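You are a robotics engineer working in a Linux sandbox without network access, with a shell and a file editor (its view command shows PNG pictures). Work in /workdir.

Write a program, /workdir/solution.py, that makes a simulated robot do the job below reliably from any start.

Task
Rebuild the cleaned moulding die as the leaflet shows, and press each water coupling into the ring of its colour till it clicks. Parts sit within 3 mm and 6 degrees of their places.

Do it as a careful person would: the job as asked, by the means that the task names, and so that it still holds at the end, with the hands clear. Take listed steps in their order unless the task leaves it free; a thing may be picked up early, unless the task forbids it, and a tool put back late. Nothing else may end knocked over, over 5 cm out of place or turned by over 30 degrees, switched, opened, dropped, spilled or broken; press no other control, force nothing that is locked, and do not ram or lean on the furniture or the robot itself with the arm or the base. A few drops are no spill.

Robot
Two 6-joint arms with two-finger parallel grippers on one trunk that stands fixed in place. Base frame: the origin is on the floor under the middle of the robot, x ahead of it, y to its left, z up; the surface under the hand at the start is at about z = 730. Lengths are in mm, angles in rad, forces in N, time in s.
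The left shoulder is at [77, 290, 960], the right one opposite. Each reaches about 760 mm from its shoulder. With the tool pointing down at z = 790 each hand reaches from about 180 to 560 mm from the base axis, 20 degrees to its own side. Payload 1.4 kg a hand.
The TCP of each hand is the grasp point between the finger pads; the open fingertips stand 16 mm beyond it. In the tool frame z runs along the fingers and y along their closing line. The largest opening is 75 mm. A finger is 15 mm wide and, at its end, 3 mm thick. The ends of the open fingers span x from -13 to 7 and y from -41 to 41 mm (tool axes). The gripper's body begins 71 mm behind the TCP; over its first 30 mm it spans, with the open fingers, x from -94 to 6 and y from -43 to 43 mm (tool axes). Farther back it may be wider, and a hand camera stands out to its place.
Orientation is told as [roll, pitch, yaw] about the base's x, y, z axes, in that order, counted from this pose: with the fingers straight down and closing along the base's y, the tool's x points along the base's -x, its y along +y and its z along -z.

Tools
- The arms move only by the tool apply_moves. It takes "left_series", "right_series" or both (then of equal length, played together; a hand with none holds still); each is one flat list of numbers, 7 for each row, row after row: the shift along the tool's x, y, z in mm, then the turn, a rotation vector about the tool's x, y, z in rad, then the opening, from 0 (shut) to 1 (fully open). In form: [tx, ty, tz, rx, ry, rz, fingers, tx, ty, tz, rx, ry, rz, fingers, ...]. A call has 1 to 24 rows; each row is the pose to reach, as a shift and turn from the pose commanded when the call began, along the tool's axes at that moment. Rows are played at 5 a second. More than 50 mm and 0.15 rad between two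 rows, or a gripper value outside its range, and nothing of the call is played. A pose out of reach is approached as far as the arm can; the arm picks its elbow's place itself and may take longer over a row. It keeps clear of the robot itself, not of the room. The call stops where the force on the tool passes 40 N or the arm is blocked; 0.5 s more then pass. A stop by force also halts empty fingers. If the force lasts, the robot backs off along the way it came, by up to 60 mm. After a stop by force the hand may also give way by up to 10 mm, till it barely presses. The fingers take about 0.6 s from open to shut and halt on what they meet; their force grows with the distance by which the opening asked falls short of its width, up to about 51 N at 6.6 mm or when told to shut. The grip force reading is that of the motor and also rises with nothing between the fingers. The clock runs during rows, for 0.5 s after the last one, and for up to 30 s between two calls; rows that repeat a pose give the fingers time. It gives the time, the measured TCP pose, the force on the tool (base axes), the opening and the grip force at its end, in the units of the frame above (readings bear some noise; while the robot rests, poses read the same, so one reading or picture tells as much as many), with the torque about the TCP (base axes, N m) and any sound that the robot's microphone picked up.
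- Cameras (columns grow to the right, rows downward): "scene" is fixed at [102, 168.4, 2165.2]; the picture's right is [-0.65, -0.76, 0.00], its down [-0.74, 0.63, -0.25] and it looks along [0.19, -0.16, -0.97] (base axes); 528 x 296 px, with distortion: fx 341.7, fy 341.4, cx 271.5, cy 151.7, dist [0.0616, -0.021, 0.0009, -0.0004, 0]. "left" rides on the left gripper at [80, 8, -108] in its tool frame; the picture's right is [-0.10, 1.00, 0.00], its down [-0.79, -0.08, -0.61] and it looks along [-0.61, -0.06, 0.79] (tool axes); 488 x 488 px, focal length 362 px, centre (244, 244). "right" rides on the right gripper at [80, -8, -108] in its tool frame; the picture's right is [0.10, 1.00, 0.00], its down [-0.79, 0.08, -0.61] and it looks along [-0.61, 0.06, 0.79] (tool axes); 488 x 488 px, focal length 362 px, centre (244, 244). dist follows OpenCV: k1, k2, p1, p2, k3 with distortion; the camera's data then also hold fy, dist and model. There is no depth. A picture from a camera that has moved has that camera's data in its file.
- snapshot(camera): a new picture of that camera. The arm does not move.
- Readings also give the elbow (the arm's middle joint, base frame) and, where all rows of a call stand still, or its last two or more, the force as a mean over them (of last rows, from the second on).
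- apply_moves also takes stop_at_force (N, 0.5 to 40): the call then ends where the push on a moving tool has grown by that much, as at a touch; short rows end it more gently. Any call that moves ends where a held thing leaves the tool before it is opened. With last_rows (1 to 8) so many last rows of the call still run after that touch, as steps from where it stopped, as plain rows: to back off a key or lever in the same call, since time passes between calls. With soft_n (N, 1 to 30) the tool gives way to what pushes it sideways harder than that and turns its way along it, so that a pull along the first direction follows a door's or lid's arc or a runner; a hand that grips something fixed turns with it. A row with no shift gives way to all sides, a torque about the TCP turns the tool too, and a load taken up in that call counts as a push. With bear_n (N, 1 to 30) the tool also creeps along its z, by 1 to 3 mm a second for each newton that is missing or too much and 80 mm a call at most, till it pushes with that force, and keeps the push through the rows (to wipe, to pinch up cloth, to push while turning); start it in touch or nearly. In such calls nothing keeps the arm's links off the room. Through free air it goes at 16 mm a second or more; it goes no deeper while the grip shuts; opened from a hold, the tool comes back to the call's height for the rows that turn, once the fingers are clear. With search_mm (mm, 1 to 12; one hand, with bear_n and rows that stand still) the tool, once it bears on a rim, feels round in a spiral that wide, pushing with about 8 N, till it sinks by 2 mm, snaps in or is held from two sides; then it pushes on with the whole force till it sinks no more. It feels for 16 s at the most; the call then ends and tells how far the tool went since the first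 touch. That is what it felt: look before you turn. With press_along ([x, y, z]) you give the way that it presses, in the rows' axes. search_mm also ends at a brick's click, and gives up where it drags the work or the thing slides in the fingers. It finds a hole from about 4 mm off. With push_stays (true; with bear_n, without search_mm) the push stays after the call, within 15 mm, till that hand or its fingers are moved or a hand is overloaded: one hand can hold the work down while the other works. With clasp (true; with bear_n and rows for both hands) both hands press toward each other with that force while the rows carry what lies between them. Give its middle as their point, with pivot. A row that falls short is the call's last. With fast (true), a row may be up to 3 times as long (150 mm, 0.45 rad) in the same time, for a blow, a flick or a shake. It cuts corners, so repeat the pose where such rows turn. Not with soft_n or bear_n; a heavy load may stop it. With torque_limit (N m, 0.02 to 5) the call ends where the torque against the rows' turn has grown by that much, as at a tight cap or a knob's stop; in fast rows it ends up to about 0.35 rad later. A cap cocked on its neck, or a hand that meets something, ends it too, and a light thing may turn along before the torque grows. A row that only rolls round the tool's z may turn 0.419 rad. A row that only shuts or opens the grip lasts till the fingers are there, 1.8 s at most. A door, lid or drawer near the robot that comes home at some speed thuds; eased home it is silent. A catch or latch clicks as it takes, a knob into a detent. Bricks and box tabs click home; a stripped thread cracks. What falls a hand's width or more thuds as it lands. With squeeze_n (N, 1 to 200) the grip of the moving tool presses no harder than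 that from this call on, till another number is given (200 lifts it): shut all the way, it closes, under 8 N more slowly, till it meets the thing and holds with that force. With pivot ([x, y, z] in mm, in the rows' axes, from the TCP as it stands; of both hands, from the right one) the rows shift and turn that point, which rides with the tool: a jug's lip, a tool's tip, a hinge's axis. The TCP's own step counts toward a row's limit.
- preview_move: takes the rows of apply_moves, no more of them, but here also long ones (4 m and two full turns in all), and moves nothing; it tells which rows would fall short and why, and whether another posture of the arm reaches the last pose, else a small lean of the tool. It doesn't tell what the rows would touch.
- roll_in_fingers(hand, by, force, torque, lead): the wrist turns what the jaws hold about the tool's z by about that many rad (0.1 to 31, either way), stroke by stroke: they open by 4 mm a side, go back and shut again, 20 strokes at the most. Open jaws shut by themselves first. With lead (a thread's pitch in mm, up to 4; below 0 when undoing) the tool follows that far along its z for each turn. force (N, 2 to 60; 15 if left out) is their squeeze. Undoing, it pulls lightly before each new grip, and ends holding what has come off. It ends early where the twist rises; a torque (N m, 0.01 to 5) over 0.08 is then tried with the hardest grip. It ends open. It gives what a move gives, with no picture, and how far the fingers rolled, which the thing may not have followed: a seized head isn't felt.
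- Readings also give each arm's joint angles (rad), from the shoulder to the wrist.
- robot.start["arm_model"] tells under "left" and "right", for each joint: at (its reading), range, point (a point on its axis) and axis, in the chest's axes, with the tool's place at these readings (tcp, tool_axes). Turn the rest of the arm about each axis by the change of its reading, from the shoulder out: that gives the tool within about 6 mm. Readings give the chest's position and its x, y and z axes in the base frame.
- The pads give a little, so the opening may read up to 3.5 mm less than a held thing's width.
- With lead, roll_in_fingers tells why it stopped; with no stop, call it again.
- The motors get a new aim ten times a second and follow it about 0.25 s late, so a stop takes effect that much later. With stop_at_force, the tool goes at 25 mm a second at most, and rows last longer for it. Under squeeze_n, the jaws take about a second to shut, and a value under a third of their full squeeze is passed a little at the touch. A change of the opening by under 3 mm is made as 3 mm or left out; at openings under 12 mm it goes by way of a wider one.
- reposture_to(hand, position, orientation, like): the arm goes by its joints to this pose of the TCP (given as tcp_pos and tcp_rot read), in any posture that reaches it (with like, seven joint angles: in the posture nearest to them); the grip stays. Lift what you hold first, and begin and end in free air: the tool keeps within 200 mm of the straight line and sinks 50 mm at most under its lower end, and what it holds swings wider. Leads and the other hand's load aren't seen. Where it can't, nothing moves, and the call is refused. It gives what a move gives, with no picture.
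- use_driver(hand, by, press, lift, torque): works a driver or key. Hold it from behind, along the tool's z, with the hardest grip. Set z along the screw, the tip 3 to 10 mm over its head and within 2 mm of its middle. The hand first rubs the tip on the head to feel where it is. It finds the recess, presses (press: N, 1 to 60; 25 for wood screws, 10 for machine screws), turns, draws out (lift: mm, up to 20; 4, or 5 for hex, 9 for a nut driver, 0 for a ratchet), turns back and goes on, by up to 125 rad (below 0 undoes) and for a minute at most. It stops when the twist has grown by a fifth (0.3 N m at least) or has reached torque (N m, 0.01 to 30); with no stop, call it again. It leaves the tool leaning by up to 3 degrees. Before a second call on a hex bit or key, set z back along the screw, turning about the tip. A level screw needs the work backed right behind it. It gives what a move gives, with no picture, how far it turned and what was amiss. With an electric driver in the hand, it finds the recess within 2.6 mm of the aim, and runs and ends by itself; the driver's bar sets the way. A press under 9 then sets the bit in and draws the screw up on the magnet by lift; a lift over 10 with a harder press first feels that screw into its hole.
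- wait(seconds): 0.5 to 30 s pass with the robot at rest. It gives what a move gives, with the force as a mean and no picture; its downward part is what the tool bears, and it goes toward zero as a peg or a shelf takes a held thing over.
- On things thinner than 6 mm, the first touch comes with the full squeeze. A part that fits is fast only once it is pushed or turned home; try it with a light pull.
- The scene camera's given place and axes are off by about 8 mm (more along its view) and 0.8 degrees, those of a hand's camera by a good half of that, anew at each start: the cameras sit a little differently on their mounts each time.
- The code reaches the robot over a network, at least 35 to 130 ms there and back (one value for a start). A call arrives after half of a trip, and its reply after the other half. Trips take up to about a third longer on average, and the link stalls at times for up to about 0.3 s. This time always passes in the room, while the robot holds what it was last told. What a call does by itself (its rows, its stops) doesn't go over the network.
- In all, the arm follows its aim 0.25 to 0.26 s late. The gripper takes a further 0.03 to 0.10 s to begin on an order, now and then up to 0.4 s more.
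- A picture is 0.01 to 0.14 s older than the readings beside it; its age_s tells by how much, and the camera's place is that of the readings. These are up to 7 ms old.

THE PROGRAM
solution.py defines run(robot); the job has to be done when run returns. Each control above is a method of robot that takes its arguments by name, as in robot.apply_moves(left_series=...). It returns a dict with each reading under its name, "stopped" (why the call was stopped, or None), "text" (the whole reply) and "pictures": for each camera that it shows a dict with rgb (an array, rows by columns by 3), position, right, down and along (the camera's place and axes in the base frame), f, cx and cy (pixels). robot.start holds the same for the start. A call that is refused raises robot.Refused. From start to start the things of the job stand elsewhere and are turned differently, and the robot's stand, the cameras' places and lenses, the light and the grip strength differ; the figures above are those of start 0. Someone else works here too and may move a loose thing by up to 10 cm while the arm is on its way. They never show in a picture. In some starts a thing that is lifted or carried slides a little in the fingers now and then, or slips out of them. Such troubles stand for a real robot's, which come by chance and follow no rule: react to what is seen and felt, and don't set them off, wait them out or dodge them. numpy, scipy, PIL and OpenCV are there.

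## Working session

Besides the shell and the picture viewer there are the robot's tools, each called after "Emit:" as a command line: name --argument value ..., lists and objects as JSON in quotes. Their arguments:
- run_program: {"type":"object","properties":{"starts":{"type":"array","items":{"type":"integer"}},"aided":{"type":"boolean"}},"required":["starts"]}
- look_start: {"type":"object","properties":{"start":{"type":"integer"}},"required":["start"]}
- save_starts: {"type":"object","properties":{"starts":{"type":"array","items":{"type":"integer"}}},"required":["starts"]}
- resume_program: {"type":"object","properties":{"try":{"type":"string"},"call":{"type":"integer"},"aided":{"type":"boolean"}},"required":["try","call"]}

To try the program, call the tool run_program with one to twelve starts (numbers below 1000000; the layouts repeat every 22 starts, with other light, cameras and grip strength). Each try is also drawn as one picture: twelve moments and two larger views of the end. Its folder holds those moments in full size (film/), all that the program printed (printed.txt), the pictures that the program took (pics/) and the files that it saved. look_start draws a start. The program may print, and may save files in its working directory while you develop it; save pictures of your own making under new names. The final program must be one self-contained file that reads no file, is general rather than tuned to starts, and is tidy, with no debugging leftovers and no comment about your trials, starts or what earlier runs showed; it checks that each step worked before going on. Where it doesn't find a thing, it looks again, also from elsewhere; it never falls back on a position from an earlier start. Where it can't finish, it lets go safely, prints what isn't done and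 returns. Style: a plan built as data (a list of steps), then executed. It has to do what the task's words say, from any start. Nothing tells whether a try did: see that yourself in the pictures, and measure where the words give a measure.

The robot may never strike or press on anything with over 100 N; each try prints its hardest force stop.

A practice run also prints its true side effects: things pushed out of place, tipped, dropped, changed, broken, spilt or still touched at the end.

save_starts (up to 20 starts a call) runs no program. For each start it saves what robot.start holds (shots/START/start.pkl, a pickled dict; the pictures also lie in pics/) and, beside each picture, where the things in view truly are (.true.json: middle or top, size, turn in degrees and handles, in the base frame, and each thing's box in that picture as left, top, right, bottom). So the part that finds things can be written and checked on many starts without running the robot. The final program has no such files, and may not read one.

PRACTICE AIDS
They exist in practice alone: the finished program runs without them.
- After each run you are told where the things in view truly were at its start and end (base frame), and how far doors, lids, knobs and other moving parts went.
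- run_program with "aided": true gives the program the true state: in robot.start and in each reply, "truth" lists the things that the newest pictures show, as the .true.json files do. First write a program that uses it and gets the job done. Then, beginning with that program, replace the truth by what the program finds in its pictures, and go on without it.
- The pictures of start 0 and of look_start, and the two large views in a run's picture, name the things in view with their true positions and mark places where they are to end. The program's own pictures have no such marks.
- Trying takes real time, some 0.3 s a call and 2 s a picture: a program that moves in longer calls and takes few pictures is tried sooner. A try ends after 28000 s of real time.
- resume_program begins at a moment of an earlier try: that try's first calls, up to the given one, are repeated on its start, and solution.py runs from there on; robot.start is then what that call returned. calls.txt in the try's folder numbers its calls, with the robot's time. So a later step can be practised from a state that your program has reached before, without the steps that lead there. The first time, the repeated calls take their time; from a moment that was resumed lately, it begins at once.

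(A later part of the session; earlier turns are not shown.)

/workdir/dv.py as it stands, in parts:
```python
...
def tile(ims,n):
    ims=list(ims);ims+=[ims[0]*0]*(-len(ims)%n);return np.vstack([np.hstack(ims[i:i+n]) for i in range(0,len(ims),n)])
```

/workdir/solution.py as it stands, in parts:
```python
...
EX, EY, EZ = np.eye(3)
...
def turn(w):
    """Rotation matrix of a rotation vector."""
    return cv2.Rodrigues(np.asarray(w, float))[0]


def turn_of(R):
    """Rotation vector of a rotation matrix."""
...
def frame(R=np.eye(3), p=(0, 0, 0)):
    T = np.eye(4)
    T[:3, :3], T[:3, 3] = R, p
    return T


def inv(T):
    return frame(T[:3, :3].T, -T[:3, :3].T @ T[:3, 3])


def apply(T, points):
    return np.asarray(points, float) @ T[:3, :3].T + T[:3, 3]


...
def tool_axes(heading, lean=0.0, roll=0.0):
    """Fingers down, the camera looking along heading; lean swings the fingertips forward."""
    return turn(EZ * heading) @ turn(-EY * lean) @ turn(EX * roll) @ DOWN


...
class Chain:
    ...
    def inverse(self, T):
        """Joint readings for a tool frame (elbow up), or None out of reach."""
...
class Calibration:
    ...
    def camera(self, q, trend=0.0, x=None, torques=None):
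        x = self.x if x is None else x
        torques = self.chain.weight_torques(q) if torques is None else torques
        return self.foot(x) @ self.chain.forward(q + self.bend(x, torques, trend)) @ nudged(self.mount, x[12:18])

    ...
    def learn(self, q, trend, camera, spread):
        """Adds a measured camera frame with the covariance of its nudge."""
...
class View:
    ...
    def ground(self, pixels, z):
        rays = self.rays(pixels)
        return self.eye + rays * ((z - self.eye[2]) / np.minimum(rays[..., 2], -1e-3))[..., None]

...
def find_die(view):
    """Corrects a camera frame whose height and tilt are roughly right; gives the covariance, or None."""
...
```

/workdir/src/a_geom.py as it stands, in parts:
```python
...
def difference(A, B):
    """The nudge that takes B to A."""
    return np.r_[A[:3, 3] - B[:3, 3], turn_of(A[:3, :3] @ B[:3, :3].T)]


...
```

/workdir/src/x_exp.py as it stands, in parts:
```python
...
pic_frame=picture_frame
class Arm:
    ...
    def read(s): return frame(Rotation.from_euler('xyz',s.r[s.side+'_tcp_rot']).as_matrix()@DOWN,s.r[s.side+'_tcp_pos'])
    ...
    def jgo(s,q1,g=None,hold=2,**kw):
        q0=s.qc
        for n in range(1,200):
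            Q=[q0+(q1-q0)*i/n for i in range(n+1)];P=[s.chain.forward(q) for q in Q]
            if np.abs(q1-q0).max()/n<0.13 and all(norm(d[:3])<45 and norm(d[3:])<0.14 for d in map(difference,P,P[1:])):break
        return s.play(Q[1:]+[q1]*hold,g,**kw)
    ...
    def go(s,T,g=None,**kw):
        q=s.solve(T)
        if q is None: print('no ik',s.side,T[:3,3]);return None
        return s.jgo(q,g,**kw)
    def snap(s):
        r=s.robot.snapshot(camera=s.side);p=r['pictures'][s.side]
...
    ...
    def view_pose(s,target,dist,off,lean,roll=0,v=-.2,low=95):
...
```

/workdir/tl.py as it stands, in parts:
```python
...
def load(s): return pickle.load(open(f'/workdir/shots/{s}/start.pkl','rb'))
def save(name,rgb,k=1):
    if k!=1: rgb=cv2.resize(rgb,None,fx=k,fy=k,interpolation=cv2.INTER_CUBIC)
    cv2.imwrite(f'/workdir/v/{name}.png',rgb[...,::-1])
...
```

```bash
cd /workdir && cat src/d_view.py src/x_exp.py survey_run.py dv.py tl.py
```

```text
# ----------------------------------------------------------------- pictures

def picture_frame(picture):
    axes = np.c_[picture["right"], picture["down"], picture["along"]]
    return frame(nearest_rotation(axes), picture["position"])


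def sample(image, pixels):
    pixels = np.asarray(pixels, np.float32)
    flat = pixels.reshape(-1, 2)
    count = len(flat)
    grid = np.concatenate([flat, np.zeros((-count % 512 or 512, 2), np.float32)]).reshape(-1, 512, 2)
    values = cv2.remap(image, grid, None, cv2.INTER_LINEAR)
    return values.reshape((-1,) + image.shape[2:])[:count].reshape(pixels.shape[:-1] + image.shape[2:])


class View:
    """A hand camera's picture with the camera's frame in the world."""

    def __init__(self, picture, camera):
        self.rgb = np.ascontiguousarray(picture["rgb"], np.uint8)
        self.f, self.centre = picture["f"], np.array([picture["cx"], picture["cy"]], float)
        self.camera = camera
        self.smooth = cv2.GaussianBlur(self.rgb.astype(np.float32), (0, 0), 0.8)
        self.tones = 40 * np.log(self.smooth + 25)
        self.free = np.zeros(self.rgb.shape[:2], np.float32)
        self.free[3:-3, 3:-3] = 1

    @property
    def eye(self):
        return self.camera[:3, 3]

    def project(self, points, camera=None):
        camera = self.camera if camera is None else camera
        local = (points - camera[:3, 3]) @ camera[:3, :3]
        return self.centre + self.f * local[..., :2] / np.maximum(local[..., 2:], 1.0)

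    def rays(self, pixels):
        flat = (np.asarray(pixels, float) - self.centre) / self.f
        return unit(np.concatenate([flat, np.ones_like(flat[..., :1])], -1)) @ self.camera[:3, :3].T

    def ground(self, pixels, z):
        rays = self.rays(pixels)
        return self.eye + rays * ((z - self.eye[2]) / np.minimum(rays[..., 2], -1e-3))[..., None]

    def sees(self, points):
        return sample(self.free, self.project(points)) > 0.99

    def normals(self, points, tangents):
        pixels = self.project(points)
        along = unit(self.project(points + 0.1 * tangents) - pixels)
        return pixels, np.c_[along[:, 1], -along[:, 0]]

    def edges(self, pixels, normals, reach, least=1.0):
        """For each pixel, the offset along its normal to the likeliest edge, and its strength."""
        steps = np.arange(-reach - 1, reach + 1.01, 0.5)
        line = pixels[:, None] + normals[:, None] * steps[:, None]
        side = (normals[:, ::-1] * [-1, 1])[:, None]
        profile = sum(sample(self.tones, line + k * side) for k in (-1.2, 0, 1.2)) / 3
        slope = np.linalg.norm(profile[:, 2:] - profile[:, :-2], axis=-1)
        before, here, after = slope[:, :-2], slope[:, 1:-1], slope[:, 2:]
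        peaks = (here >= before) & (here > after) & (here > least)
        merit = peaks * np.sqrt(np.minimum(here, 12)) * np.exp(-0.5 * (steps[2:-2] / (0.8 * reach)) ** 2)
        pick = np.arange(len(pixels)), merit.argmax(1)
        a, b, c = before[pick], here[pick], after[pick]
        offsets = steps[2:-2][pick[1]] + 0.25 * (a - c) / np.minimum(a - 2 * b + c, -1e-6)
        return np.where(peaks[pick], offsets, 0.0), b * peaks[pick]

    def slopes(self, points, normals, pivot):
        """How far pixels move along their normals when the points are nudged about a pivot."""
        R = self.camera[:3, :3]
        local = (points - self.eye) @ R
        depth = local[:, 2:]
        pull = np.c_[normals, -(normals * local[:, :2]).sum(1, keepdims=True) / depth] * self.f / depth
        pull = pull @ R.T
        return np.c_[pull, cross(points - pivot, pull)]


def robust_step(J, offsets, scale, stiffness, drift, noise=0.5):
    """The nudge that explains the offsets, outliers aside, against a prior; and its information."""
    x = np.zeros(J.shape[1])
    for _ in range(6):
        weights = 1 / (1 + ((offsets - J @ x) / scale) ** 2) ** 2 / noise ** 2
        information = (J.T * weights) @ J + stiffness
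        x = np.linalg.solve(information, (J.T * weights) @ offsets - stiffness @ drift)
    return x, information


def align_camera(view, outline, reaches, spread=(15.0, 0.08), hidden=None):
    """Moves the view's camera till the outline lies on edges: (points matched, share, covariance)."""
    points, tangents = outline
    first = view.camera
    stiffness = np.diag(np.repeat(spread, 3) ** -2.0)
    for reach in reaches:
        seen = view.sees(points)
        if hidden is not None:
            seen &= ~hidden(view.eye, points)
        if seen.sum() < 20:
            return 0, 0.0, None
        pixels, normals = view.normals(points[seen], tangents[seen])
        offsets, strength = view.edges(pixels, normals, reach, 1.5)
        J = -view.slopes(points[seen], normals, view.eye)
        found = strength > 0
        x, information = robust_step(J[found], offsets[found], reach / 2.5, stiffness, difference(view.camera, first))
        view.camera = nudged(view.camera, x)
    matched = found & (np.abs(offsets - J @ x) < 0.6)
    return int(matched.sum()), float(matched.mean()), np.linalg.inv(information)


def colour_spots(view):
    hue, saturation, value = np.moveaxis(cv2.cvtColor(view.smooth / 255, cv2.COLOR_RGB2HSV), -1, 0)
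    masks = {"blue": (hue > 205) & (hue < 255) & (saturation > 0.3),
             "red": ((hue < 16) | (hue > 340)) & (saturation > 0.42),
             "yellow": (hue > 44) & (hue < 80) & (saturation > 0.38)}
    spots = []
    for colour, mask in masks.items():
        count, _, stats, middles = cv2.connectedComponentsWithStats((mask & (value > 0.22)).astype(np.uint8))
        spots += [(colour, middles[i]) for i in range(1, count) if 30 < stats[i, 4] < 9000]
    return spots


def find_die(view):
    """Corrects a camera frame whose height and tilt are roughly right; gives the covariance, or None."""
    marks = RINGS + [("yellow", *LABEL)]
    wanted = np.array([complex(x, y) for _, x, y in marks])
    spots = colour_spots(view)
    places = np.array([complex(*view.ground(pixel, 0.0)[:2]) for _, pixel in spots])
    alike = [[i for i, spot in enumerate(spots) if spot[0] == mark[0]] for mark in marks]
    guesses = {}
    for a, b in ((0, 1), (1, 2), (2, 3), (0, 2), (1, 3)):
        for i, j in ((i, j) for i in alike[a] for j in alike[b] if i != j):
            ratio = (places[j] - places[i]) / (wanted[b] - wanted[a])
            if not 0.6 < abs(ratio) < 1.6:
                continue
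            pairs = []
            for k, options in enumerate(alike):
                misses = np.abs(places[options] - places[i] - ratio * (wanted[k] - wanted[a]))
                if options and misses.min() < (45 if k == 4 else 11):
                    pairs.append((k, options[misses.argmin()]))
            if len(pairs) >= 3:
                guesses[tuple(pairs)] = np.angle(ratio), places[i] - ratio * wanted[a]
    first, best = view.camera, (0, None, view.camera)
    for pairs, (angle, origin) in sorted(guesses.items(), key=lambda g: -len(g[0]))[:6]:
        rough = inv(frame(turn(EZ * angle), [origin.real, origin.imag, 0])) @ first
        points = np.array([[*marks[k][1:], 0.0] for k, _ in pairs])
        pixels = np.array([spots[i][1] for _, i in pairs])
        x = least_squares(lambda x: np.r_[(view.project(points, nudged(rough, x)) - pixels).ravel() / 2,
                                          x / [80, 80, 15, 0.1, 0.1, 0.3]],
                          np.zeros(6), loss="soft_l1", x_scale=[1, 1, 1, 0.004, 0.004, 0.004]).x
        view.camera = nudged(rough, x)
        count, share, covariance = align_camera(view, die_outline(), (14, 10, 7, 5, 3, 2, 2))
        if share > 0.5 and count > max(best[0], 150):
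            best = count, covariance, view.camera
    view.camera = best[2]
    return best[1]

import pickle, time
np.set_printoptions(precision=3,suppress=True,linewidth=170)
pic_frame=picture_frame
class Arm:
    def __init__(s,robot,side):
        s.robot=robot;s.side=side;s.r=robot.start;s.chain=Chain(robot.start,side)
        s.mount=inv(s.read)@pic_frame(robot.start['pictures'][side]);s.cal=Calibration(s.chain,s.mount)
        s.cmd=s.read;s.qc=s.q;s.g=1.;s.trend=np.zeros(6)
    @property
    def eye(s): return nudged(s.mount,s.cal.x[12:18])
    @property
    def read(s): return frame(Rotation.from_euler('xyz',s.r[s.side+'_tcp_rot']).as_matrix()@DOWN,s.r[s.side+'_tcp_pos'])
    @property
    def q(s): return np.array(s.r[s.side+'_joint angles'],float)[JOINTS]
    @property
    def force(s): return np.array(s.r[s.side+'_wrist_force'],float)
    @property
    def torque(s): return np.array(s.r[s.side+'_ft_torque'],float)
    @property
    def gap(s): return s.r[s.side+'_finger_gap']
    @property
    def tool(s): return s.cal.camera(s.q,s.trend)@inv(s.eye)
    def play(s,qs,g=None,**kw):
        g=s.g if g is None else g
        while len(qs):
            part,qs=qs[:24],qs[24:];q0=s.q
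            rel=[inv(s.cmd)@s.chain.forward(q) for q in part]
            s.r=s.robot.apply_moves(**{s.side+'_series':[float(x) for T in rel for x in [*T[:3,3],*turn_of(T[:3,:3]),g]]},**kw)
            s.qc=part[-1];s.cmd=s.chain.forward(s.qc);s.g=g;s.trend=np.clip(s.trend+(s.q-q0)/0.002,-1,1)
            if 'out of reach' in s.r['text']:
                print('REACH',[l[55:] for l in s.r['text'].split('\n') if 'reach' in l]);s.sync();return None
            if s.r['stopped']: print('STOP',s.r['stopped']);break
        return s.r
    def jgo(s,q1,g=None,hold=2,**kw):
        q0=s.qc
        for n in range(1,200):
            Q=[q0+(q1-q0)*i/n for i in range(n+1)];P=[s.chain.forward(q) for q in Q]
            if np.abs(q1-q0).max()/n<0.13 and all(norm(d[:3])<45 and norm(d[3:])<0.14 for d in map(difference,P,P[1:])):break
        return s.play(Q[1:]+[q1]*hold,g,**kw)
    def solve(s,T,seed=None):
        q=s.cal.joints(T@s.eye)
        return q if q is not None and s.chain.margin(q)>.04 else None
    def go(s,T,g=None,**kw):
        q=s.solve(T)
        if q is None: print('no ik',s.side,T[:3,3]);return None
        return s.jgo(q,g,**kw)
    def snap(s):
        r=s.robot.snapshot(camera=s.side);p=r['pictures'][s.side]
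        q=s.chain.inverse(pic_frame(p)@inv(s.mount))
        v=View(p,s.cal.camera(q,s.trend));v.free[400:]=0;v.q=q;v.trend=s.trend;v.side=s.side;v.truth=r.get('truth');v.gap=s.gap;return v
    def aim(s,target,dist,heading,lean,roll=0,v=-0.25):
        R=tool_axes(heading,lean,roll);d=s.eye[:3,:3]@unit([0,v,1])
        return frame(R,np.array(target)-R@(d*dist+s.eye[:3,3]))
    def sync(s):
        T=s.read;t=s.r['time']
        s.r=s.robot.reposture_to(hand=s.side,position=[float(x) for x in T[:3,3]],orientation=[float(x) for x in s.r[s.side+'_tcp_rot']],like=s.r[s.side+'_joint angles'])
        s.cmd=T;s.qc=s.chain.inverse(T);print('sync',s.r['time']-t,difference(s.read,T))
    def view_pose(s,target,dist,off,lean,roll=0,v=-.2,low=95):
        foot=apply(s.cal.foot(s.cal.x),s.chain.shoulder);d=np.array(target)-foot;rad=np.arctan2(d[1],d[0])
        opts=[(abs(a)+abs(b)*1.5+abs(c)/100,a,b,c) for a in (0,.3,-.3,.6,-.6,.9,-.9) for b in (0,.1,-.1,.2,-.2,.3,.45) for c in (0,-30,30,-60)]
        for _,a,b,c in sorted(opts):
            T=s.aim(target,dist+c,rad+off+a,lean+b,roll,v);q=s.solve(T)
            if q is None or T[2,3]<low or T[0,3]>120+.3*T[2,3]: continue
            P=apply(s.chain.forward(q),[[0,0,0],[90,0,-115]])
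            if (np.hypot(*(P-s.chain.shoulder)[:,:2].T)<[170,130]).any() or P[:,0].min()<150: continue
            return T
def run(robot):
    t0=time.time();arms=[Arm(robot,'left'),Arm(robot,'right')];views=[];truth={}
    def keep(a,v,tag):
        v.tag=tag;views.append(v)
        for t in v.truth or []: truth[t['name']+str([round(x/4) for x in t['centre']])]=t
    base=None
    for a,sg in zip(arms,(1,-1)):
        a.cal.base=frame(p=[-428,-20,-773]) if base is None else base
        for i,(t,d,o,e,r) in enumerate([([0,0,0],360,.3,.25,0),([0,0,0],290,1.2,.1,.25),([0,20,0],270,.6,.55,0),([0,0,0],280,-.9,.1,-.3),([20,0,0],260,-.5,.5,.3),([0,30,0],260,.2,-.15,0),([20,0,0],270,1.0,.3,-.35)]):
            T=a.view_pose(np.array(t)*[1,sg,1],d,o*sg,e,r*sg,-.28)
            if T is None: print('nopose',i);continue
            a.go(T,hold=3);v=a.snap();c0=v.camera;cov=find_die(v);keep(a,v,'die');v.cov=cov;v.fit=v.camera
            if cov is None: print('nodie',a.side,i);continue
            if base is None:
                d=v.camera@inv(c0);g=v.ground([244,150],0);y=turn_of(d[:3,:3])[2];base=frame(turn(EZ*y),g*[1,1,0])@frame(p=-apply(inv(d),g)*[1,1,0])@a.cal.base;a.cal.base=base
            a.cal.learn(v.q,v.trend,v.camera,cov)
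        print(a.side,a.cal.x[:18].round(2))
        for t,o in ([((140,110),.5),((140,270),-.5),((140,430),.4),((10,450),-.6),((-130,430),-.3),((10,300),.7),((-130,250),.0),((10,170),-.5)] if sg>0 else [((150,80),.5),((150,230),-.5),((150,380),.4),((30,400),-.6),((-90,380),-.3),((30,280),.7),((-90,230),0),((30,170),-.5)]):
            T=a.view_pose([t[0],t[1]*sg,MAT],330,o*sg,0.0)
            if T is None: print('nopose',t);continue
            a.go(T,hold=3);keep(a,a.snap(),'survey')
        a.jgo(a.chain.inverse(frame(tool_axes(0.3*sg),[300,400*sg,930])))
    if 'PROBE' in globals(): probe(robot,arms)
    A={a.side:a for a in arms}
    pickle.dump(dict(views=[dict(rgb=v.rgb,camera=A[v.side].cal.camera(v.q,v.trend),q=v.q,trend=v.trend,side=v.side,tag=v.tag,cov=getattr(v,'cov',None),fit=getattr(v,'fit',None)) for v in views],truth=list(truth.values()),cal={a.side:(a.cal.base,a.cal.x,a.mount) for a in arms},start={k:v for k,v in robot.start.items()}),open('survey.pkl','wb'))
    print('t',time.time()-t0)
import glob as _g
for _f in sorted(_g.glob('/workdir/src/[a-w]_*.py')): exec(compile(open(_f).read(),_f,'exec'))
import pickle,tl,time,sys
from tl import save
np.set_printoptions(precision=3,suppress=True,linewidth=170)
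def proj(T,P,f=361.6): d=apply(inv(T),P);return 244+f*d[...,:2]/d[...,2:]
def plane(rgb,T,o,u,v,ur,vr,k,grid=10,gam=1):
    U,V=np.meshgrid(np.arange(ur[0],ur[1],1/k),np.arange(vr[0],vr[1],1/k))
    uv=proj(T,np.asarray(o)+U[...,None]*u+V[...,None]*v).astype(np.float32)
    im=cv2.remap(rgb,uv[...,0],uv[...,1],cv2.INTER_CUBIC);im=(255*(im/255.)**gam).astype(np.uint8)
    if grid:
      for a in range(int(np.ceil(ur[0]/grid))*grid,int(ur[1]),grid):
        for b in range(int(np.ceil(vr[0]/grid))*grid,int(vr[1]),grid):
            cv2.circle(im,(int(round((a-ur[0])*k)),int(round((b-vr[0])*k))),1,(255,0,0) if a==0 or b==0 else (255,255,0),-1)
    return im
def tile(ims,n):
    ims=list(ims);ims+=[ims[0]*0]*(-len(ims)%n);return np.vstack([np.hstack(ims[i:i+n]) for i in range(0,len(ims),n)])
import pickle, cv2, numpy as np, json
def load(s): return pickle.load(open(f'/workdir/shots/{s}/start.pkl','rb'))
def save(name,rgb,k=1):
    if k!=1: rgb=cv2.resize(rgb,None,fx=k,fy=k,interpolation=cv2.INTER_CUBIC)
    cv2.imwrite(f'/workdir/v/{name}.png',rgb[...,::-1])
def project(p,P):
    P=np.asarray(P,float); d=P-p['position']
    x=d@p['right'];y=d@p['down'];z=d@p['along']
    x=x/z;y=y/z
    if 'dist' in p:
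        k1,k2,p1,p2,k3=p['dist'];r2=x*x+y*y;f=1+k1*r2+k2*r2**2+k3*r2**3
        x,y=x*f+2*p1*x*y+p2*(r2+2*x*x),y*f+p1*(r2+2*y*y)+2*p2*x*y
    return np.stack([p['cx']+p['f']*x,p['cy']+p.get('fy',p['f'])*y],-1)
def ortho(p,z,x0,x1,y0,y1,k):
    X,Y=np.meshgrid(np.arange(x1,x0,-1/k),np.arange(y1,y0,-1/k),indexing='ij')
    uv=project(p,np.stack([X,Y,np.full_like(X,z)],-1)).astype(np.float32)
    return cv2.remap(p['rgb'],uv[...,0],uv[...,1],cv2.INTER_CUBIC)
```

View /workdir/start0/pics/000_scene.png

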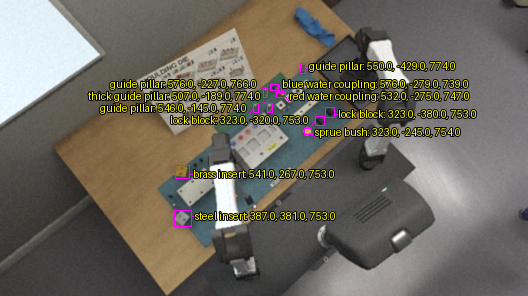

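```bash
cd /workdir && ls v runs/005_start0 runs/006_start0 runs/006_start0/film shots/0 shots/0/pics; cat runs/006_start0/printed.txt | head -60; cat probe.py
```

```text
runs/005_start0:
calls.txt
film
film.png
pics
printed.txt
solution.py
views.pkl

runs/006_start0:
calls.txt
film
film.png
pics
printed.txt
solution.py
survey.pkl

runs/006_start0/film:
00_0s.png
01_8s.png
02_21s.png
03_28s.png
04_39s.png
05_44s.png
06_57s.png
07_66s.png
08_80s.png
09_87s.png
10_97s.png
11_100s.png

shots/0:
pics
start.pkl

shots/0/pics:
000_left.json
000_left.png
000_left.true.json
000_right.json
000_right.png
000_right.true.json
000_scene.json
000_scene.png
000_scene.true.json

v:
o.png
o2.png
left [ -0.01   0.    -0.     0.03   0.01  -0.05 -10.75 -23.39  -3.21   0.01  -0.01   0.03  -6.65  -3.66   6.8   -0.    -0.     0.  ]
right [  0.01   0.05  -0.03   0.21   0.02  -0.05  28.21 -17.42 -11.48   0.05   0.01   0.02  -7.16   4.57   2.22  -0.02  -0.    -0.  ]
STOP stopped in row 4 (right hand): the arm was blocked; the commanded pose is now the measured one
760 0 100 left hand would fall short: row 14, 15, 16, 17, 18, 19, 20, 21, 22, 23, 24 (row 14: the arm would meet the robot's body; short by 4.0 mm and 0.0 rad; no clear posture reaches the last pose from here)
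760 0 420 left hand would fall short: row 14, 15, 16, 17, 18, 19, 20, 21, 22, 23, 24 (row 14: the arm would meet the robot's body; short by 4.0 mm and 0.0 rad; no clear posture reaches the last pose from here)
760 -1.5 100 left hand would fall short: row 9, 10, 11, 12, 13, 14, 15, 16, 17, 18, 19, 20, 21, 22, 23, 24 (row 9: the arm would meet the robot's body; short by 11.0 mm and 0.0 rad; no clear posture reaches the last pose from here)
800 0 100 left hand would fall short: row 14, 15, 16, 17, 18, 19, 20, 21, 22, 23, 24 (row 14: the arm would meet the robot's body; short by 4.0 mm and 0.0 rad; no clear posture reaches the last pose from here)
800 0 420 left hand would fall short: row 14, 15, 16, 17, 18, 19, 20, 21, 22, 23, 24 (row 14: the arm would meet the robot's body; short by 4.0 mm and 0.0 rad; no clear posture reaches the last pose from here)
800 -1.5 100 left hand would fall short: row 9, 10, 11, 12, 13, 14, 15, 16, 17, 18, 19, 20, 21, 22, 23, 24 (row 9: the arm would meet the robot's body; short by 9.0 mm and 0.0 rad; no clear posture reaches the last pose from here)
850 0 100 left hand would fall short: row 14, 15, 16, 17, 18, 19, 20, 21, 22, 23, 24 (row 14: the arm would meet the robot's body; short by 4.0 mm and 0.0 rad; no clear posture reaches the last pose from here)
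850 0 420 left hand would fall short: row 15, 16, 17, 18, 19, 20, 21, 22, 23, 24 (row 15: the arm would meet the robot's body; short by 13.0 mm and 0.0 rad; no clear posture reaches the last pose from here)
850 -1.5 100 left hand would fall short: row 11, 12, 13, 14, 15, 16, 17, 18, 19, 20, 21, 22, 23, 24 (row 11: the arm would meet the robot's body; short by 11.0 mm and 0.0 rad; no clear posture reaches the last pose from here)
900 0 100 every row is in reach
900 0 420 left hand would fall short: row 21, 22, 23, 24 (row 21: the arm would meet the robot's body; short by 5.0 mm and 0.0 rad; no clear posture reaches the last pose from here; it does with the tool turned by [-0.524, 0.0, 0.0] rad abo
900 -1.5 100 every row is in reach
950 0 100 every row is in reach
950 0 420 every row is in reach
950 -1.5 100 every row is in reach
sync 52.3 [-1.1   -0.3   -0.3   -0.001  0.002 -0.   ]
sync 0.7000000000000028 [0.  0.1 0.  0.  0.  0. ]
t 73.41316819190979
PROBE=1
def probe(robot,arms):
    L,R=arms
    for z in (760,800,850,900,950):
      for h,y in ((0,100),(0,420),(-1.5,100)):
        T=frame(tool_axes(h),[300,y,z]);rows=[inv(L.cmd)@shifted(T,[-10*i,0,0]) for i in range(24)]
        r=robot.preview_move(left_series=[float(x) for T in rows for x in [*T[:3,3],*turn_of(T[:3,:3]),1]])
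        print(z,h,y,r['text'][:230].replace('\n',' | '))
    L.sync();L.sync()
```

```bash
cd /workdir && cat > /tmp/a.py <<'E'
exec(open('dv.py').read())
S=pickle.load(open('runs/006_start0/survey.pkl','rb'))
V=S['views'];print(len(V))
ims=[]
for i,v in enumerate(V):
    im=v['rgb'].copy();cv2.putText(im,f"{i} {v['side']} {v['tag']}",(5,20),0,.7,(255,255,0),2);ims.append(cv2.resize(im,(325,325),interpolation=cv2.INTER_AREA))
save('o',tile(ims[:30],6))
for i,v in enumerate(V):
    if v['tag']=='die' and v['cov'] is not None: print(i,v['side'],v['q'],difference(v['fit'],v['camera']),np.sqrt(np.diag(v['cov'])))
E
python3 /tmp/a.py; cat runs/006_start0/calls.txt | sed -n 1,70p | cut -c1-200
```

```text
30
0 left [0.719 0.259 1.533 1.127 1.653 0.369] [-0.203 -0.033 -0.162 -0.001 -0.     0.   ] [0.283 0.416 0.457 0.001 0.001 0.001]
1 left [0.949 0.833 0.849 1.398 1.92  0.861] [ 0.035  0.039  0.074  0.    -0.    -0.   ] [0.154 0.282 0.176 0.001 0.001 0.001]
2 left [0.932 0.279 1.911 0.536 1.938 0.796] [ 0.209 -0.061 -0.131  0.     0.    -0.001] [0.087 0.234 0.157 0.001 0.001 0.001]
3 left [ 0.42   0.881  0.884  1.338  1.065 -0.922] [-0.21  -0.09  -0.118  0.    -0.     0.001] [0.242 0.111 0.198 0.001 0.001 0.   ]
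4 left [ 0.742  0.265  2.015  0.263  1.612 -0.35 ] [-0.043  0.132  0.24  -0.     0.     0.   ] [0.16  0.128 0.213 0.001 0.001 0.001]
5 left [0.675 0.813 0.923 1.314 1.568 0.229] [-0.151  0.114 -0.024  0.    -0.001 -0.001] [0.273 0.252 0.205 0.001 0.001 0.   ]
6 left [0.705 0.312 1.845 0.505 1.599 0.984] [ 0.07   0.237  0.075 -0.     0.    -0.   ] [0.123 0.205 0.164 0.001 0.001 0.001]
15 right [0.708 0.222 1.573 1.125 1.657 0.366] [-0.381  0.451 -0.168 -0.002 -0.001 -0.   ] [0.316 0.533 0.444 0.001 0.001 0.001]
16 right [0.853 0.891 0.69  1.311 1.86  0.857] [ 0.675  0.013 -0.107  0.    -0.005 -0.002] [0.27  0.291 0.232 0.001 0.001 0.001]
17 right [0.908 0.114 2.094 0.372 2.003 0.84 ] [-0.498 -5.44  -5.744  0.005  0.023  0.017] [0.078 0.228 0.147 0.001 0.001 0.001]
18 right [ 0.417  0.892  0.818  1.171  1.133 -1.261] [-1.014 -7.964 -5.627 -0.019  0.008 -0.007] [0.173 0.126 0.267 0.001 0.001 0.001]
19 right [ 0.712  0.049  2.193  0.114  1.656 -0.381] [21.798 -1.683  7.907  0.037 -0.053  0.023] [0.218 0.146 0.227 0.001 0.001 0.001]
20 right [0.602 0.721 1.028 1.216 1.577 0.243] [ 0.019  1.598  6.688 -0.005 -0.014  0.001] [0.356 0.271 0.195 0.001 0.001 0.   ]
21 right [0.651 0.079 2.114 0.318 1.641 0.968] [-0.303 -1.478 -0.115  0.002  0.015  0.021] [0.111 0.22  0.162 0.001 0.001 0.001]
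1 2.0 s apply_moves
2 2.0 s snapshot
3 4.5 s apply_moves
4 4.6 s snapshot
5 7.8 s apply_moves
6 7.8 s snapshot
7 12.0 s apply_moves
8 12.0 s snapshot
9 15.2 s apply_moves
10 15.2 s snapshot
11 18.4 s apply_moves
12 18.4 s snapshot
13 21.4 s apply_moves
14 21.5 s snapshot
15 24.9 s apply_moves
16 25.0 s snapshot
17 28.0 s apply_moves
18 28.1 s snapshot
19 31.1 s apply_moves
20 31.1 s snapshot
21 34.2 s apply_moves
22 34.2 s snapshot
23 36.3 s apply_moves
24 36.3 s snapshot
25 39.3 s apply_moves
26 39.4 s snapshot
27 42.0 s apply_moves
28 42.1 s snapshot
29 44.3 s apply_moves
30 44.4 s snapshot
31 47.2 s apply_moves
32 50.8 s apply_moves
33 50.9 s snapshot
34 53.6 s apply_moves
35 53.6 s snapshot
36 57.4 s apply_moves
37 57.5 s snapshot
38 62.2 s apply_moves
39 62.3 s snapshot
40 66.2 s apply_moves
41 66.2 s snapshot
42 69.7 s apply_moves
43 69.8 s snapshot
44 73.2 s apply_moves
45 73.2 s snapshot
46 76.8 s apply_moves
47 76.9 s snapshot
48 79.9 s apply_moves
49 80.0 s snapshot
50 81.3 s apply_moves
51 81.4 s snapshot
52 84.4 s apply_moves
53 84.5 s snapshot
54 86.7 s apply_moves
55 86.7 s snapshot
56 89.8 s apply_moves
57 89.8 s snapshot
58 92.4 s apply_moves
59 92.5 s snapshot
60 94.7 s apply_moves
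61 94.8 s snapshot
62 97.4 s apply_moves
63 97.5 s preview_move
64 97.6 s preview_move
65 97.7 s preview_move
66 97.7 s preview_move
67 97.8 s preview_move
68 97.9 s preview_move
69 98.0 s preview_move
70 98.1 s preview_move
```

View /workdir/v/o.png

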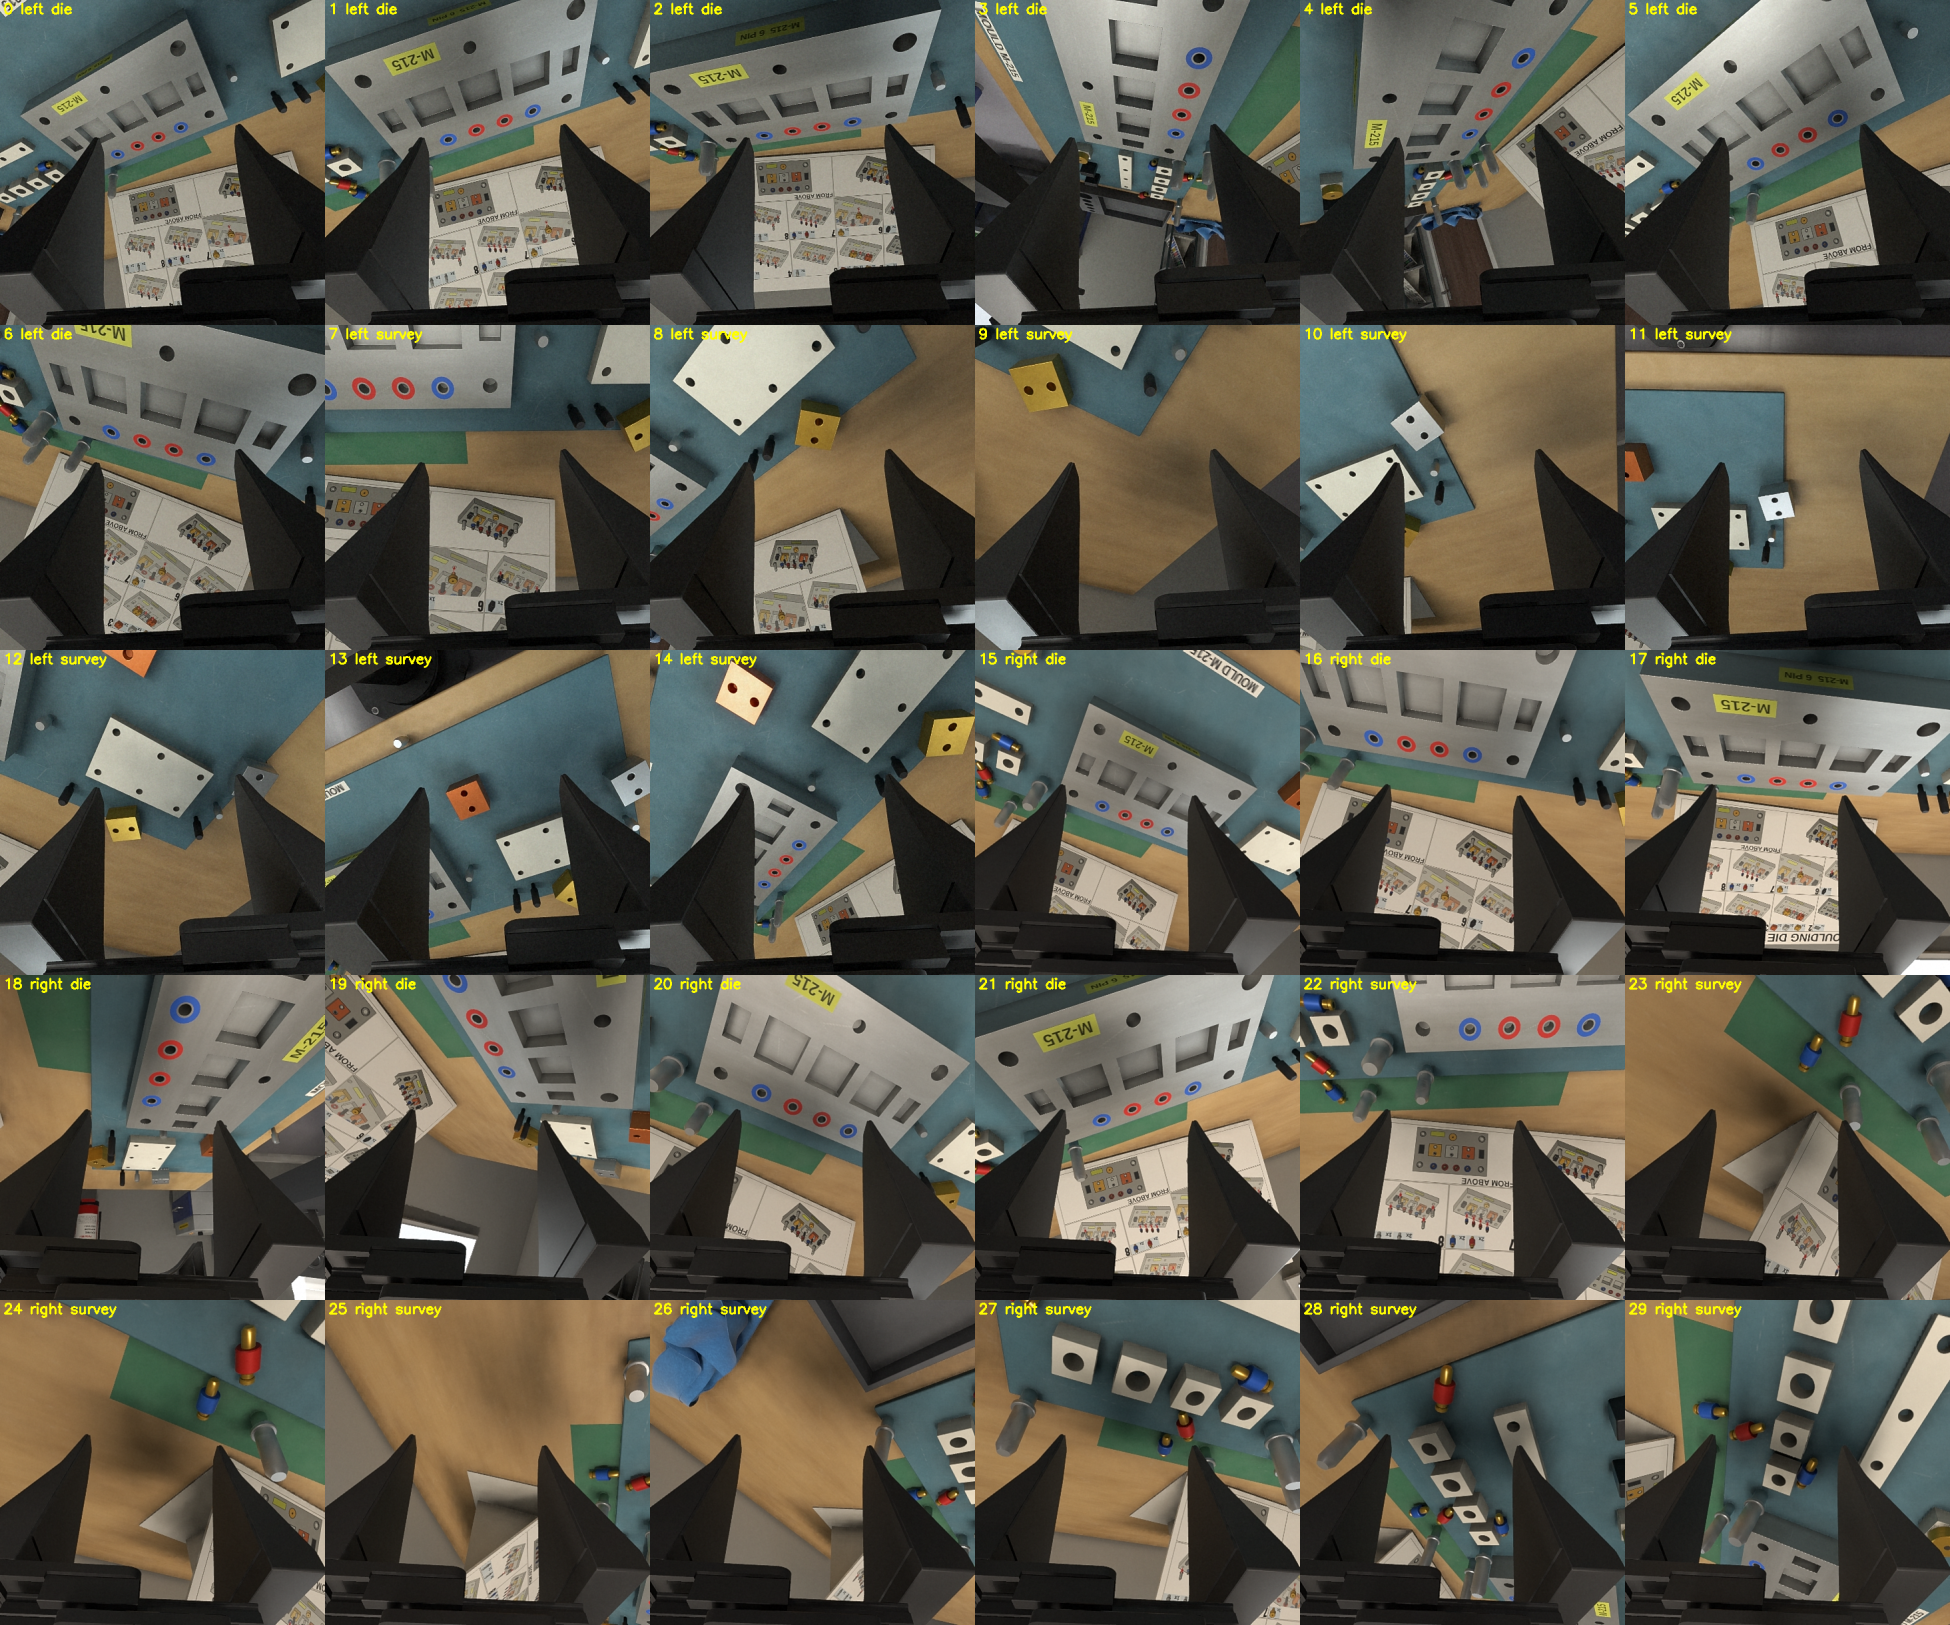

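```bash
cd /workdir && cat cal4.py && python3 cal4.py 2>&1 | tail -50; python3 - <<'E'
import pickle
S=pickle.load(open('/workdir/shots/0/start.pkl','rb'))
print(S.keys()); print(S['arm_model']); print(S['text'])
print({k:v for k,v in S['pictures']['left'].items() if k!='rgb'})
E
```

```text
exec(open('dv.py').read())
log=pickle.load(open('runs/004_start0/log.pkl','rb'));st=tl.load(0)
rd=lambda r,s:frame(Rotation.from_euler('xyz',r[s+'_tcp_rot']).as_matrix()@DOWN,r[s+'_tcp_pos'])
for side in ('left','right'):
    c=Chain(st,side);mount=inv(rd(st,side))@picture_frame(st['pictures'][side]);S=[];prev=c.at
    for i,l in enumerate(log):
        if l[1]!=side: continue
        q=np.array(l[2][side+'_joint angles'])[JOINTS];p=l[3]['pictures'][side];tr=np.sign(q-prev);prev=q
        v=View(p,frame(p=[0,0,-773])@picture_frame(p));v.free[400:]=0
        if find_die(v) is None: continue
        S.append((i,q,tr,c.weight_torques(q),shifted(v.camera,[428,-30,773]),rd(l[2],side),picture_frame(p)))
    for name in ('joint','split','split read','split read sag','split read back','split read sag back','split read sag back gain','split read sag back pos'):
        u=lambda n:float(n in name.split())
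        def res(z,pr=True):
            out=[]
            for i,q,tr,g,C,Tr,Cg in S:
                b=z[:6]+u('sag')*z[18:24]*g+u('back')*z[24:30]*tr+u('gain')*z[36:42]*(q-c.at)
                T=c.forward(q+b)
                if u('split'): T[:3,3]=c.forward(q+z[30:36]+u('sag')*z[42:48]*g+u('back')*z[48:54]*tr)[:3,3]
                if u('pos'): T[:3,3]+=T[:3,:3]@z[54:57]
                if u('read'): T=nudged(T,difference(Tr,c.forward(q)))
                M=frame(p=c.points[0]);T=nudged(M,z[6:12])@inv(M)@T@nudged(mount,z[12:18])
                out.append(difference(T,C)*[1,1,1,200,200,200])
            if not pr: return np.array(out)
            return np.r_[np.ravel(out),.3*z/np.r_[[.15]*6,[30]*3,[.03]*3,[8]*3,[.01]*3,[.01]*6,[.003]*6,[.02]*6,[.03]*6,[.01]*6,[.003]*6,[3]*3]]
        z=least_squares(res,np.zeros(57),loss='soft_l1',f_scale=.5,x_scale='jac').x;r=res(z,False)
        print(side,name,'rms',np.sqrt((r**2).mean(0)))
        if name in('split read','split read sag back'): print('  off',z[:6],'base',z[6:12],'mount',z[12:18],'\n  off2',z[30:36],'sag',z[18:24],z[42:48],'\n  back',z[24:30]*1000,z[48:54]*1000)
left joint rms [0.586 0.561 0.406 0.396 0.405 0.446]
left split rms [0.557 0.541 0.408 0.399 0.402 0.444]
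left split read rms [0.498 0.556 0.33  0.302 0.424 0.448]
  off [-0.     0.012  0.012  0.012  0.005 -0.051] base [ 7.043 -0.815 -0.259  0.008 -0.008 -0.   ] mount [-5.673 -1.634  8.255 -0.006 -0.004  0.   ] 
  off2 [ 0.001 -0.004  0.013  0.015  0.007  0.001] sag [ 0. -0.  0. -0. -0. -0.] [0. 0. 0. 0. 0. 0.] 
  back [ 0. -0. -0.  0. -0.  0.] [0. 0. 0. 0. 0. 0.]
left split read sag rms [0.479 0.495 0.318 0.222 0.304 0.426]
left split read back rms [0.369 0.415 0.248 0.266 0.404 0.351]
left split read sag back rms [0.355 0.383 0.24  0.205 0.284 0.342]
  off [-0.001  0.004  0.004  0.004  0.005 -0.051] base [ 6.568  0.344 -1.918  0.    -0.016 -0.002] mount [-5.952 -1.824  7.937 -0.007 -0.004  0.   ] 
  off2 [ 0.001  0.016 -0.003  0.021  0.007 -0.001] sag [-0.     0.001  0.003  0.009  0.011 -0.001] [ 0.    -0.     0.     0.01   0.002  0.001] 
  back [-0.852 -0.495  0.495  0.006 -1.373 -0.891] [-1.663 -0.433  0.456  0.674 -1.433  6.882]
left split read sag back gain rms [0.36  0.381 0.246 0.198 0.28  0.306]
left split read sag back pos rms [0.355 0.383 0.24  0.205 0.284 0.342]
right joint rms [1.012 0.962 1.063 0.671 1.385 0.406]
right split rms [0.915 0.779 1.127 0.501 1.348 0.462]
right split read rms [0.9   0.841 1.134 0.594 1.372 0.429]
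  off [ 0.011  0.054  0.054  0.054 -0.047 -0.02 ] base [37.75  -4.637 -4.44  -0.017  0.012 -0.005] mount [ 0.94   5.567  3.734  0.001  0.008 -0.001] 
  off2 [-0.005 -0.011  0.006  0.172 -0.039  0.002] sag [-0. -0.  0.  0.  0.  0.] [0. 0. 0. 0. 0. 0.] 
  back [-0.  0.  0. -0.  0. -0.] [0. 0. 0. 0. 0. 0.]
right split read sag rms [0.939 0.77  1.141 0.64  1.368 0.42 ]
right split read back rms [0.949 0.729 0.925 0.704 1.273 0.327]
right split read sag back rms [1.004 0.653 0.937 0.635 1.253 0.3  ]
  off [ 0.005  0.076  0.076  0.076 -0.043 -0.024] base [34.725 -9.08   0.874 -0.008  0.006 -0.003] mount [ 0.51   5.66   6.249 -0.     0.009 -0.001] 
  off2 [-0.004  0.022 -0.005  0.15  -0.041  0.003] sag [-0.    -0.001 -0.009 -0.003  0.012 -0.004] [-0.    -0.001  0.001  0.009  0.008  0.   ] 
  back [-0.868 -0.569  0.569 -1.101 -1.716 -0.82 ] [-1.287 -1.67   1.072  0.627  0.803  5.832]
right split read sag back gain rms [0.953 0.66  0.939 0.625 1.249 0.27 ]
right split read sag back pos rms [1.004 0.653 0.937 0.635 1.253 0.3  ]
dict_keys(['stopped', 'text', 'time', 'left_tcp_pos', 'left_tcp_rot', 'left_wrist_force', 'left_ft_torque', 'left_finger_gap', 'left_grip_force', 'left_joint angles', 'left_elbow', 'right_tcp_pos', 'right_tcp_rot', 'right_wrist_force', 'right_ft_torque', 'right_finger_gap', 'right_grip_force', 'right_joint angles', 'right_elbow', 'chest position', 'chest axes', 'pictures', 'arm_model'])
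{'left': {'at': [0.53634, 0.25674, 0.0, 1.58703, 1.29224, 1.5619, 0.53407], 'range': [[-2.58309, 3.01942], [-1.53589, 2.05949], [0.0, 0.0], [0.03491, 3.05433], [-1.53589, 1.53589], [0.03491, 3.10669], [-2.05949, 2.05949]], 'point': [[60.0, 300.0, -40.9], [77.2, 289.8, 0.0], [77.2, 289.8, 0.0], [134.8, 255.5, 255.4], [351.5, 126.7, 247.1], [385.8, 106.3, 173.3], [351.9, 126.1, 137.8]], 'axis': [[0.0, 0.0, -1.0], [0.5109, 0.8596, 0.0], [0.0, 0.0, 0.0], [0.5109, 0.8596, 0.0], [0.5109, 0.8596, 0.0], [0.8596, -0.5109, 0.0057], [-0.0004, 0.0105, 0.9999]], 'slides': [False, False, False, False, False, False, False], 'tcp': [307.9, 124.9, 6.8], 'tool_axes': [[-1.0, 0.0022, -0.0004], [0.0022, 0.9999, -0.0105], [0.0004, -0.0105, -0.9999]]}, 'right': {'at': [-0.65747, 0.07871, 0.0, 1.80153, 1.26257, 1.57778, -0.66235], 'range': [[-2.58309, 3.01942], [-1.53589, 2.05949], [0.0, 0.0], [0.03491, 3.05433], [-1.53589, 1.53589], [0.03491, 3.10669], [-2.05949, 2.05949]], 'point': [[60.0, -300.0, -40.9], [75.8, -312.2, 0.0], [75.8, -312.2, 0.0], [92.3, -324.9, 263.2], [291.5, -478.7, 245.7], [322.6, -502.8, 171.7], [291.2, -478.8, 136.4]], 'axis': [[0.0, 0.0, 1.0], [0.6111, 0.7916, 0.0], [0.0, 0.0, 0.0], [0.6111, 0.7916, 0.0], [0.6111, 0.7916, 0.0], [-0.7916, 0.6111, 0.0012], [-0.0052, -0.0048, -1.0]], 'slides': [False, False, False, False, False, False, False], 'tcp': [246.5, -479.6, 5.7], 'tool_axes': [[-1.0, -0.005, 0.0052], [-0.005, 1.0, -0.0048], [-0.0052, -0.0048, -1.0]]}}
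time: 0.0
left_tcp_pos: [307.9, 124.8, 966.6]
left_tcp_rot: [-0.011, 0.0, -0.002]
left_wrist_force: [-0.4, 0.2, -0.3]
left_ft_torque: [0.03, 0.02, 0.01]
left_finger_gap: 75.0
left_grip_force: 0.1
left_joint angles: [0.536, 0.257, 0.0, 1.587, 1.292, 1.562, 0.534]
left_elbow: [135.0, 255.8, 1215.2]
right_tcp_pos: [246.6, -479.4, 965.7]
right_tcp_rot: [-0.005, 0.005, 0.005]
right_wrist_force: [0.5, -0.7, 0.6]
right_ft_torque: [-0.02, -0.01, -0.01]
right_finger_gap: 75.0
right_grip_force: 0.2
right_joint angles: [-0.658, 0.079, 0.0, 1.801, 1.262, 1.578, -0.663]
right_elbow: [92.0, -325.0, 1222.9]
chest position: [-0.2, -0.1, 960.0]
chest axes: [[1.0, 0.0004, 0.0], [-0.0004, 1.0, 0.0], [0.0, 0.0, 1.0]]
{'position': array([ 228.8,  133.8, 1073.8]), 'right': array([ 0.0991,  0.995 , -0.0118]), 'down': array([ 0.7871, -0.0711,  0.6127]), 'along': array([ 0.6088, -0.07  , -0.7902]), 'f': 361.6, 'cx': 244.0, 'cy': 244.0, 'age_s': 0.044}
```

```bash
cd /workdir && python3 - <<'E'
s=open('src/x_exp.py').read()
s=s.replace("        q=s.chain.inverse(pic_frame(p)@inv(s.mount))\n","        q=s.q\n")
s=s.replace("v.gap=s.gap;return v","v.gap=s.gap;v.given=pic_frame(p);v.age=p['age_s'];return v")
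s=s.replace("if s.r['stopped']: print('STOP',s.r['stopped']);break","if s.r['stopped']: print('STOP',s.r['stopped']);s.cmd=s.read;s.qc=s.chain.inverse(s.cmd);break")
open('src/x_exp.py','w').write(s)
E
cat > calib_run.py <<'E'
def run(robot):
    t0=time.time();arms=[Arm(robot,'left'),Arm(robot,'right')];log=[]
    base=None;rng=np.random.default_rng(1)
    for a,sg in zip(arms,(1,-1)):
        a.cal.base=frame(p=[-428,-20,-773]) if base is None else base
        plan=[([0,0,0],380,.3,.25,0),([0,0,0],320,1.2,.1,.25),([0,20,0],300,.6,.55,0),([0,0,0],310,-.9,.1,-.3),([20,0,0],300,-.5,.5,.3),([0,30,0],300,.2,-.15,0),([20,0,0],300,1.0,.3,-.35)]
        plan+=[([rng.uniform(-40,40),rng.uniform(-60,100),0],rng.uniform(270,400),rng.uniform(-1.2,1.2),rng.uniform(-.3,.6),rng.uniform(-.4,.4)) for _ in range(19)]
        for i,(t,d,o,e,r) in enumerate(plan):
            T=a.view_pose(np.array(t)*[1,sg,1],d,o*sg,e,r*sg,-.28,low=110)
            if T is None: print('nopose',i);continue
            a.go(T,hold=3);r1={k:v for k,v in a.r.items() if k!='pictures'}
            v=a.snap();c0=v.camera;cov=find_die(v)
            r2=robot.wait(seconds=1.0)
            log.append(dict(side=a.side,r1=r1,r2=r2,qc=a.qc,q=v.q,trend=v.trend,rgb=v.rgb,given=v.given,age=v.age,fit=v.camera,cov=cov,pred=c0))
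            if cov is None: print('nodie',a.side,i);continue
            if base is None:
                d=v.camera@inv(c0);g=v.ground([244,150],0);y=turn_of(d[:3,:3])[2];base=frame(turn(EZ*y),g*[1,1,0])@frame(p=-apply(inv(d),g)*[1,1,0])@a.cal.base;a.cal.base=base
            print(a.side,i,difference(v.camera,c0))
            a.cal.learn(v.q,v.trend,v.camera,cov)
        print(a.side,a.cal.x[:18].round(2))
        a.jgo(a.chain.inverse(frame(tool_axes(0.3*sg),[300,400*sg,930])))
    pickle.dump(dict(log=log,start=dict(robot.start),base=base),open('cal.pkl','wb'))
    print('t',time.time()-t0)
E
cat src/[a-w]_*.py src/x_exp.py calib_run.py > solution.py
```

```text
(no output)
```

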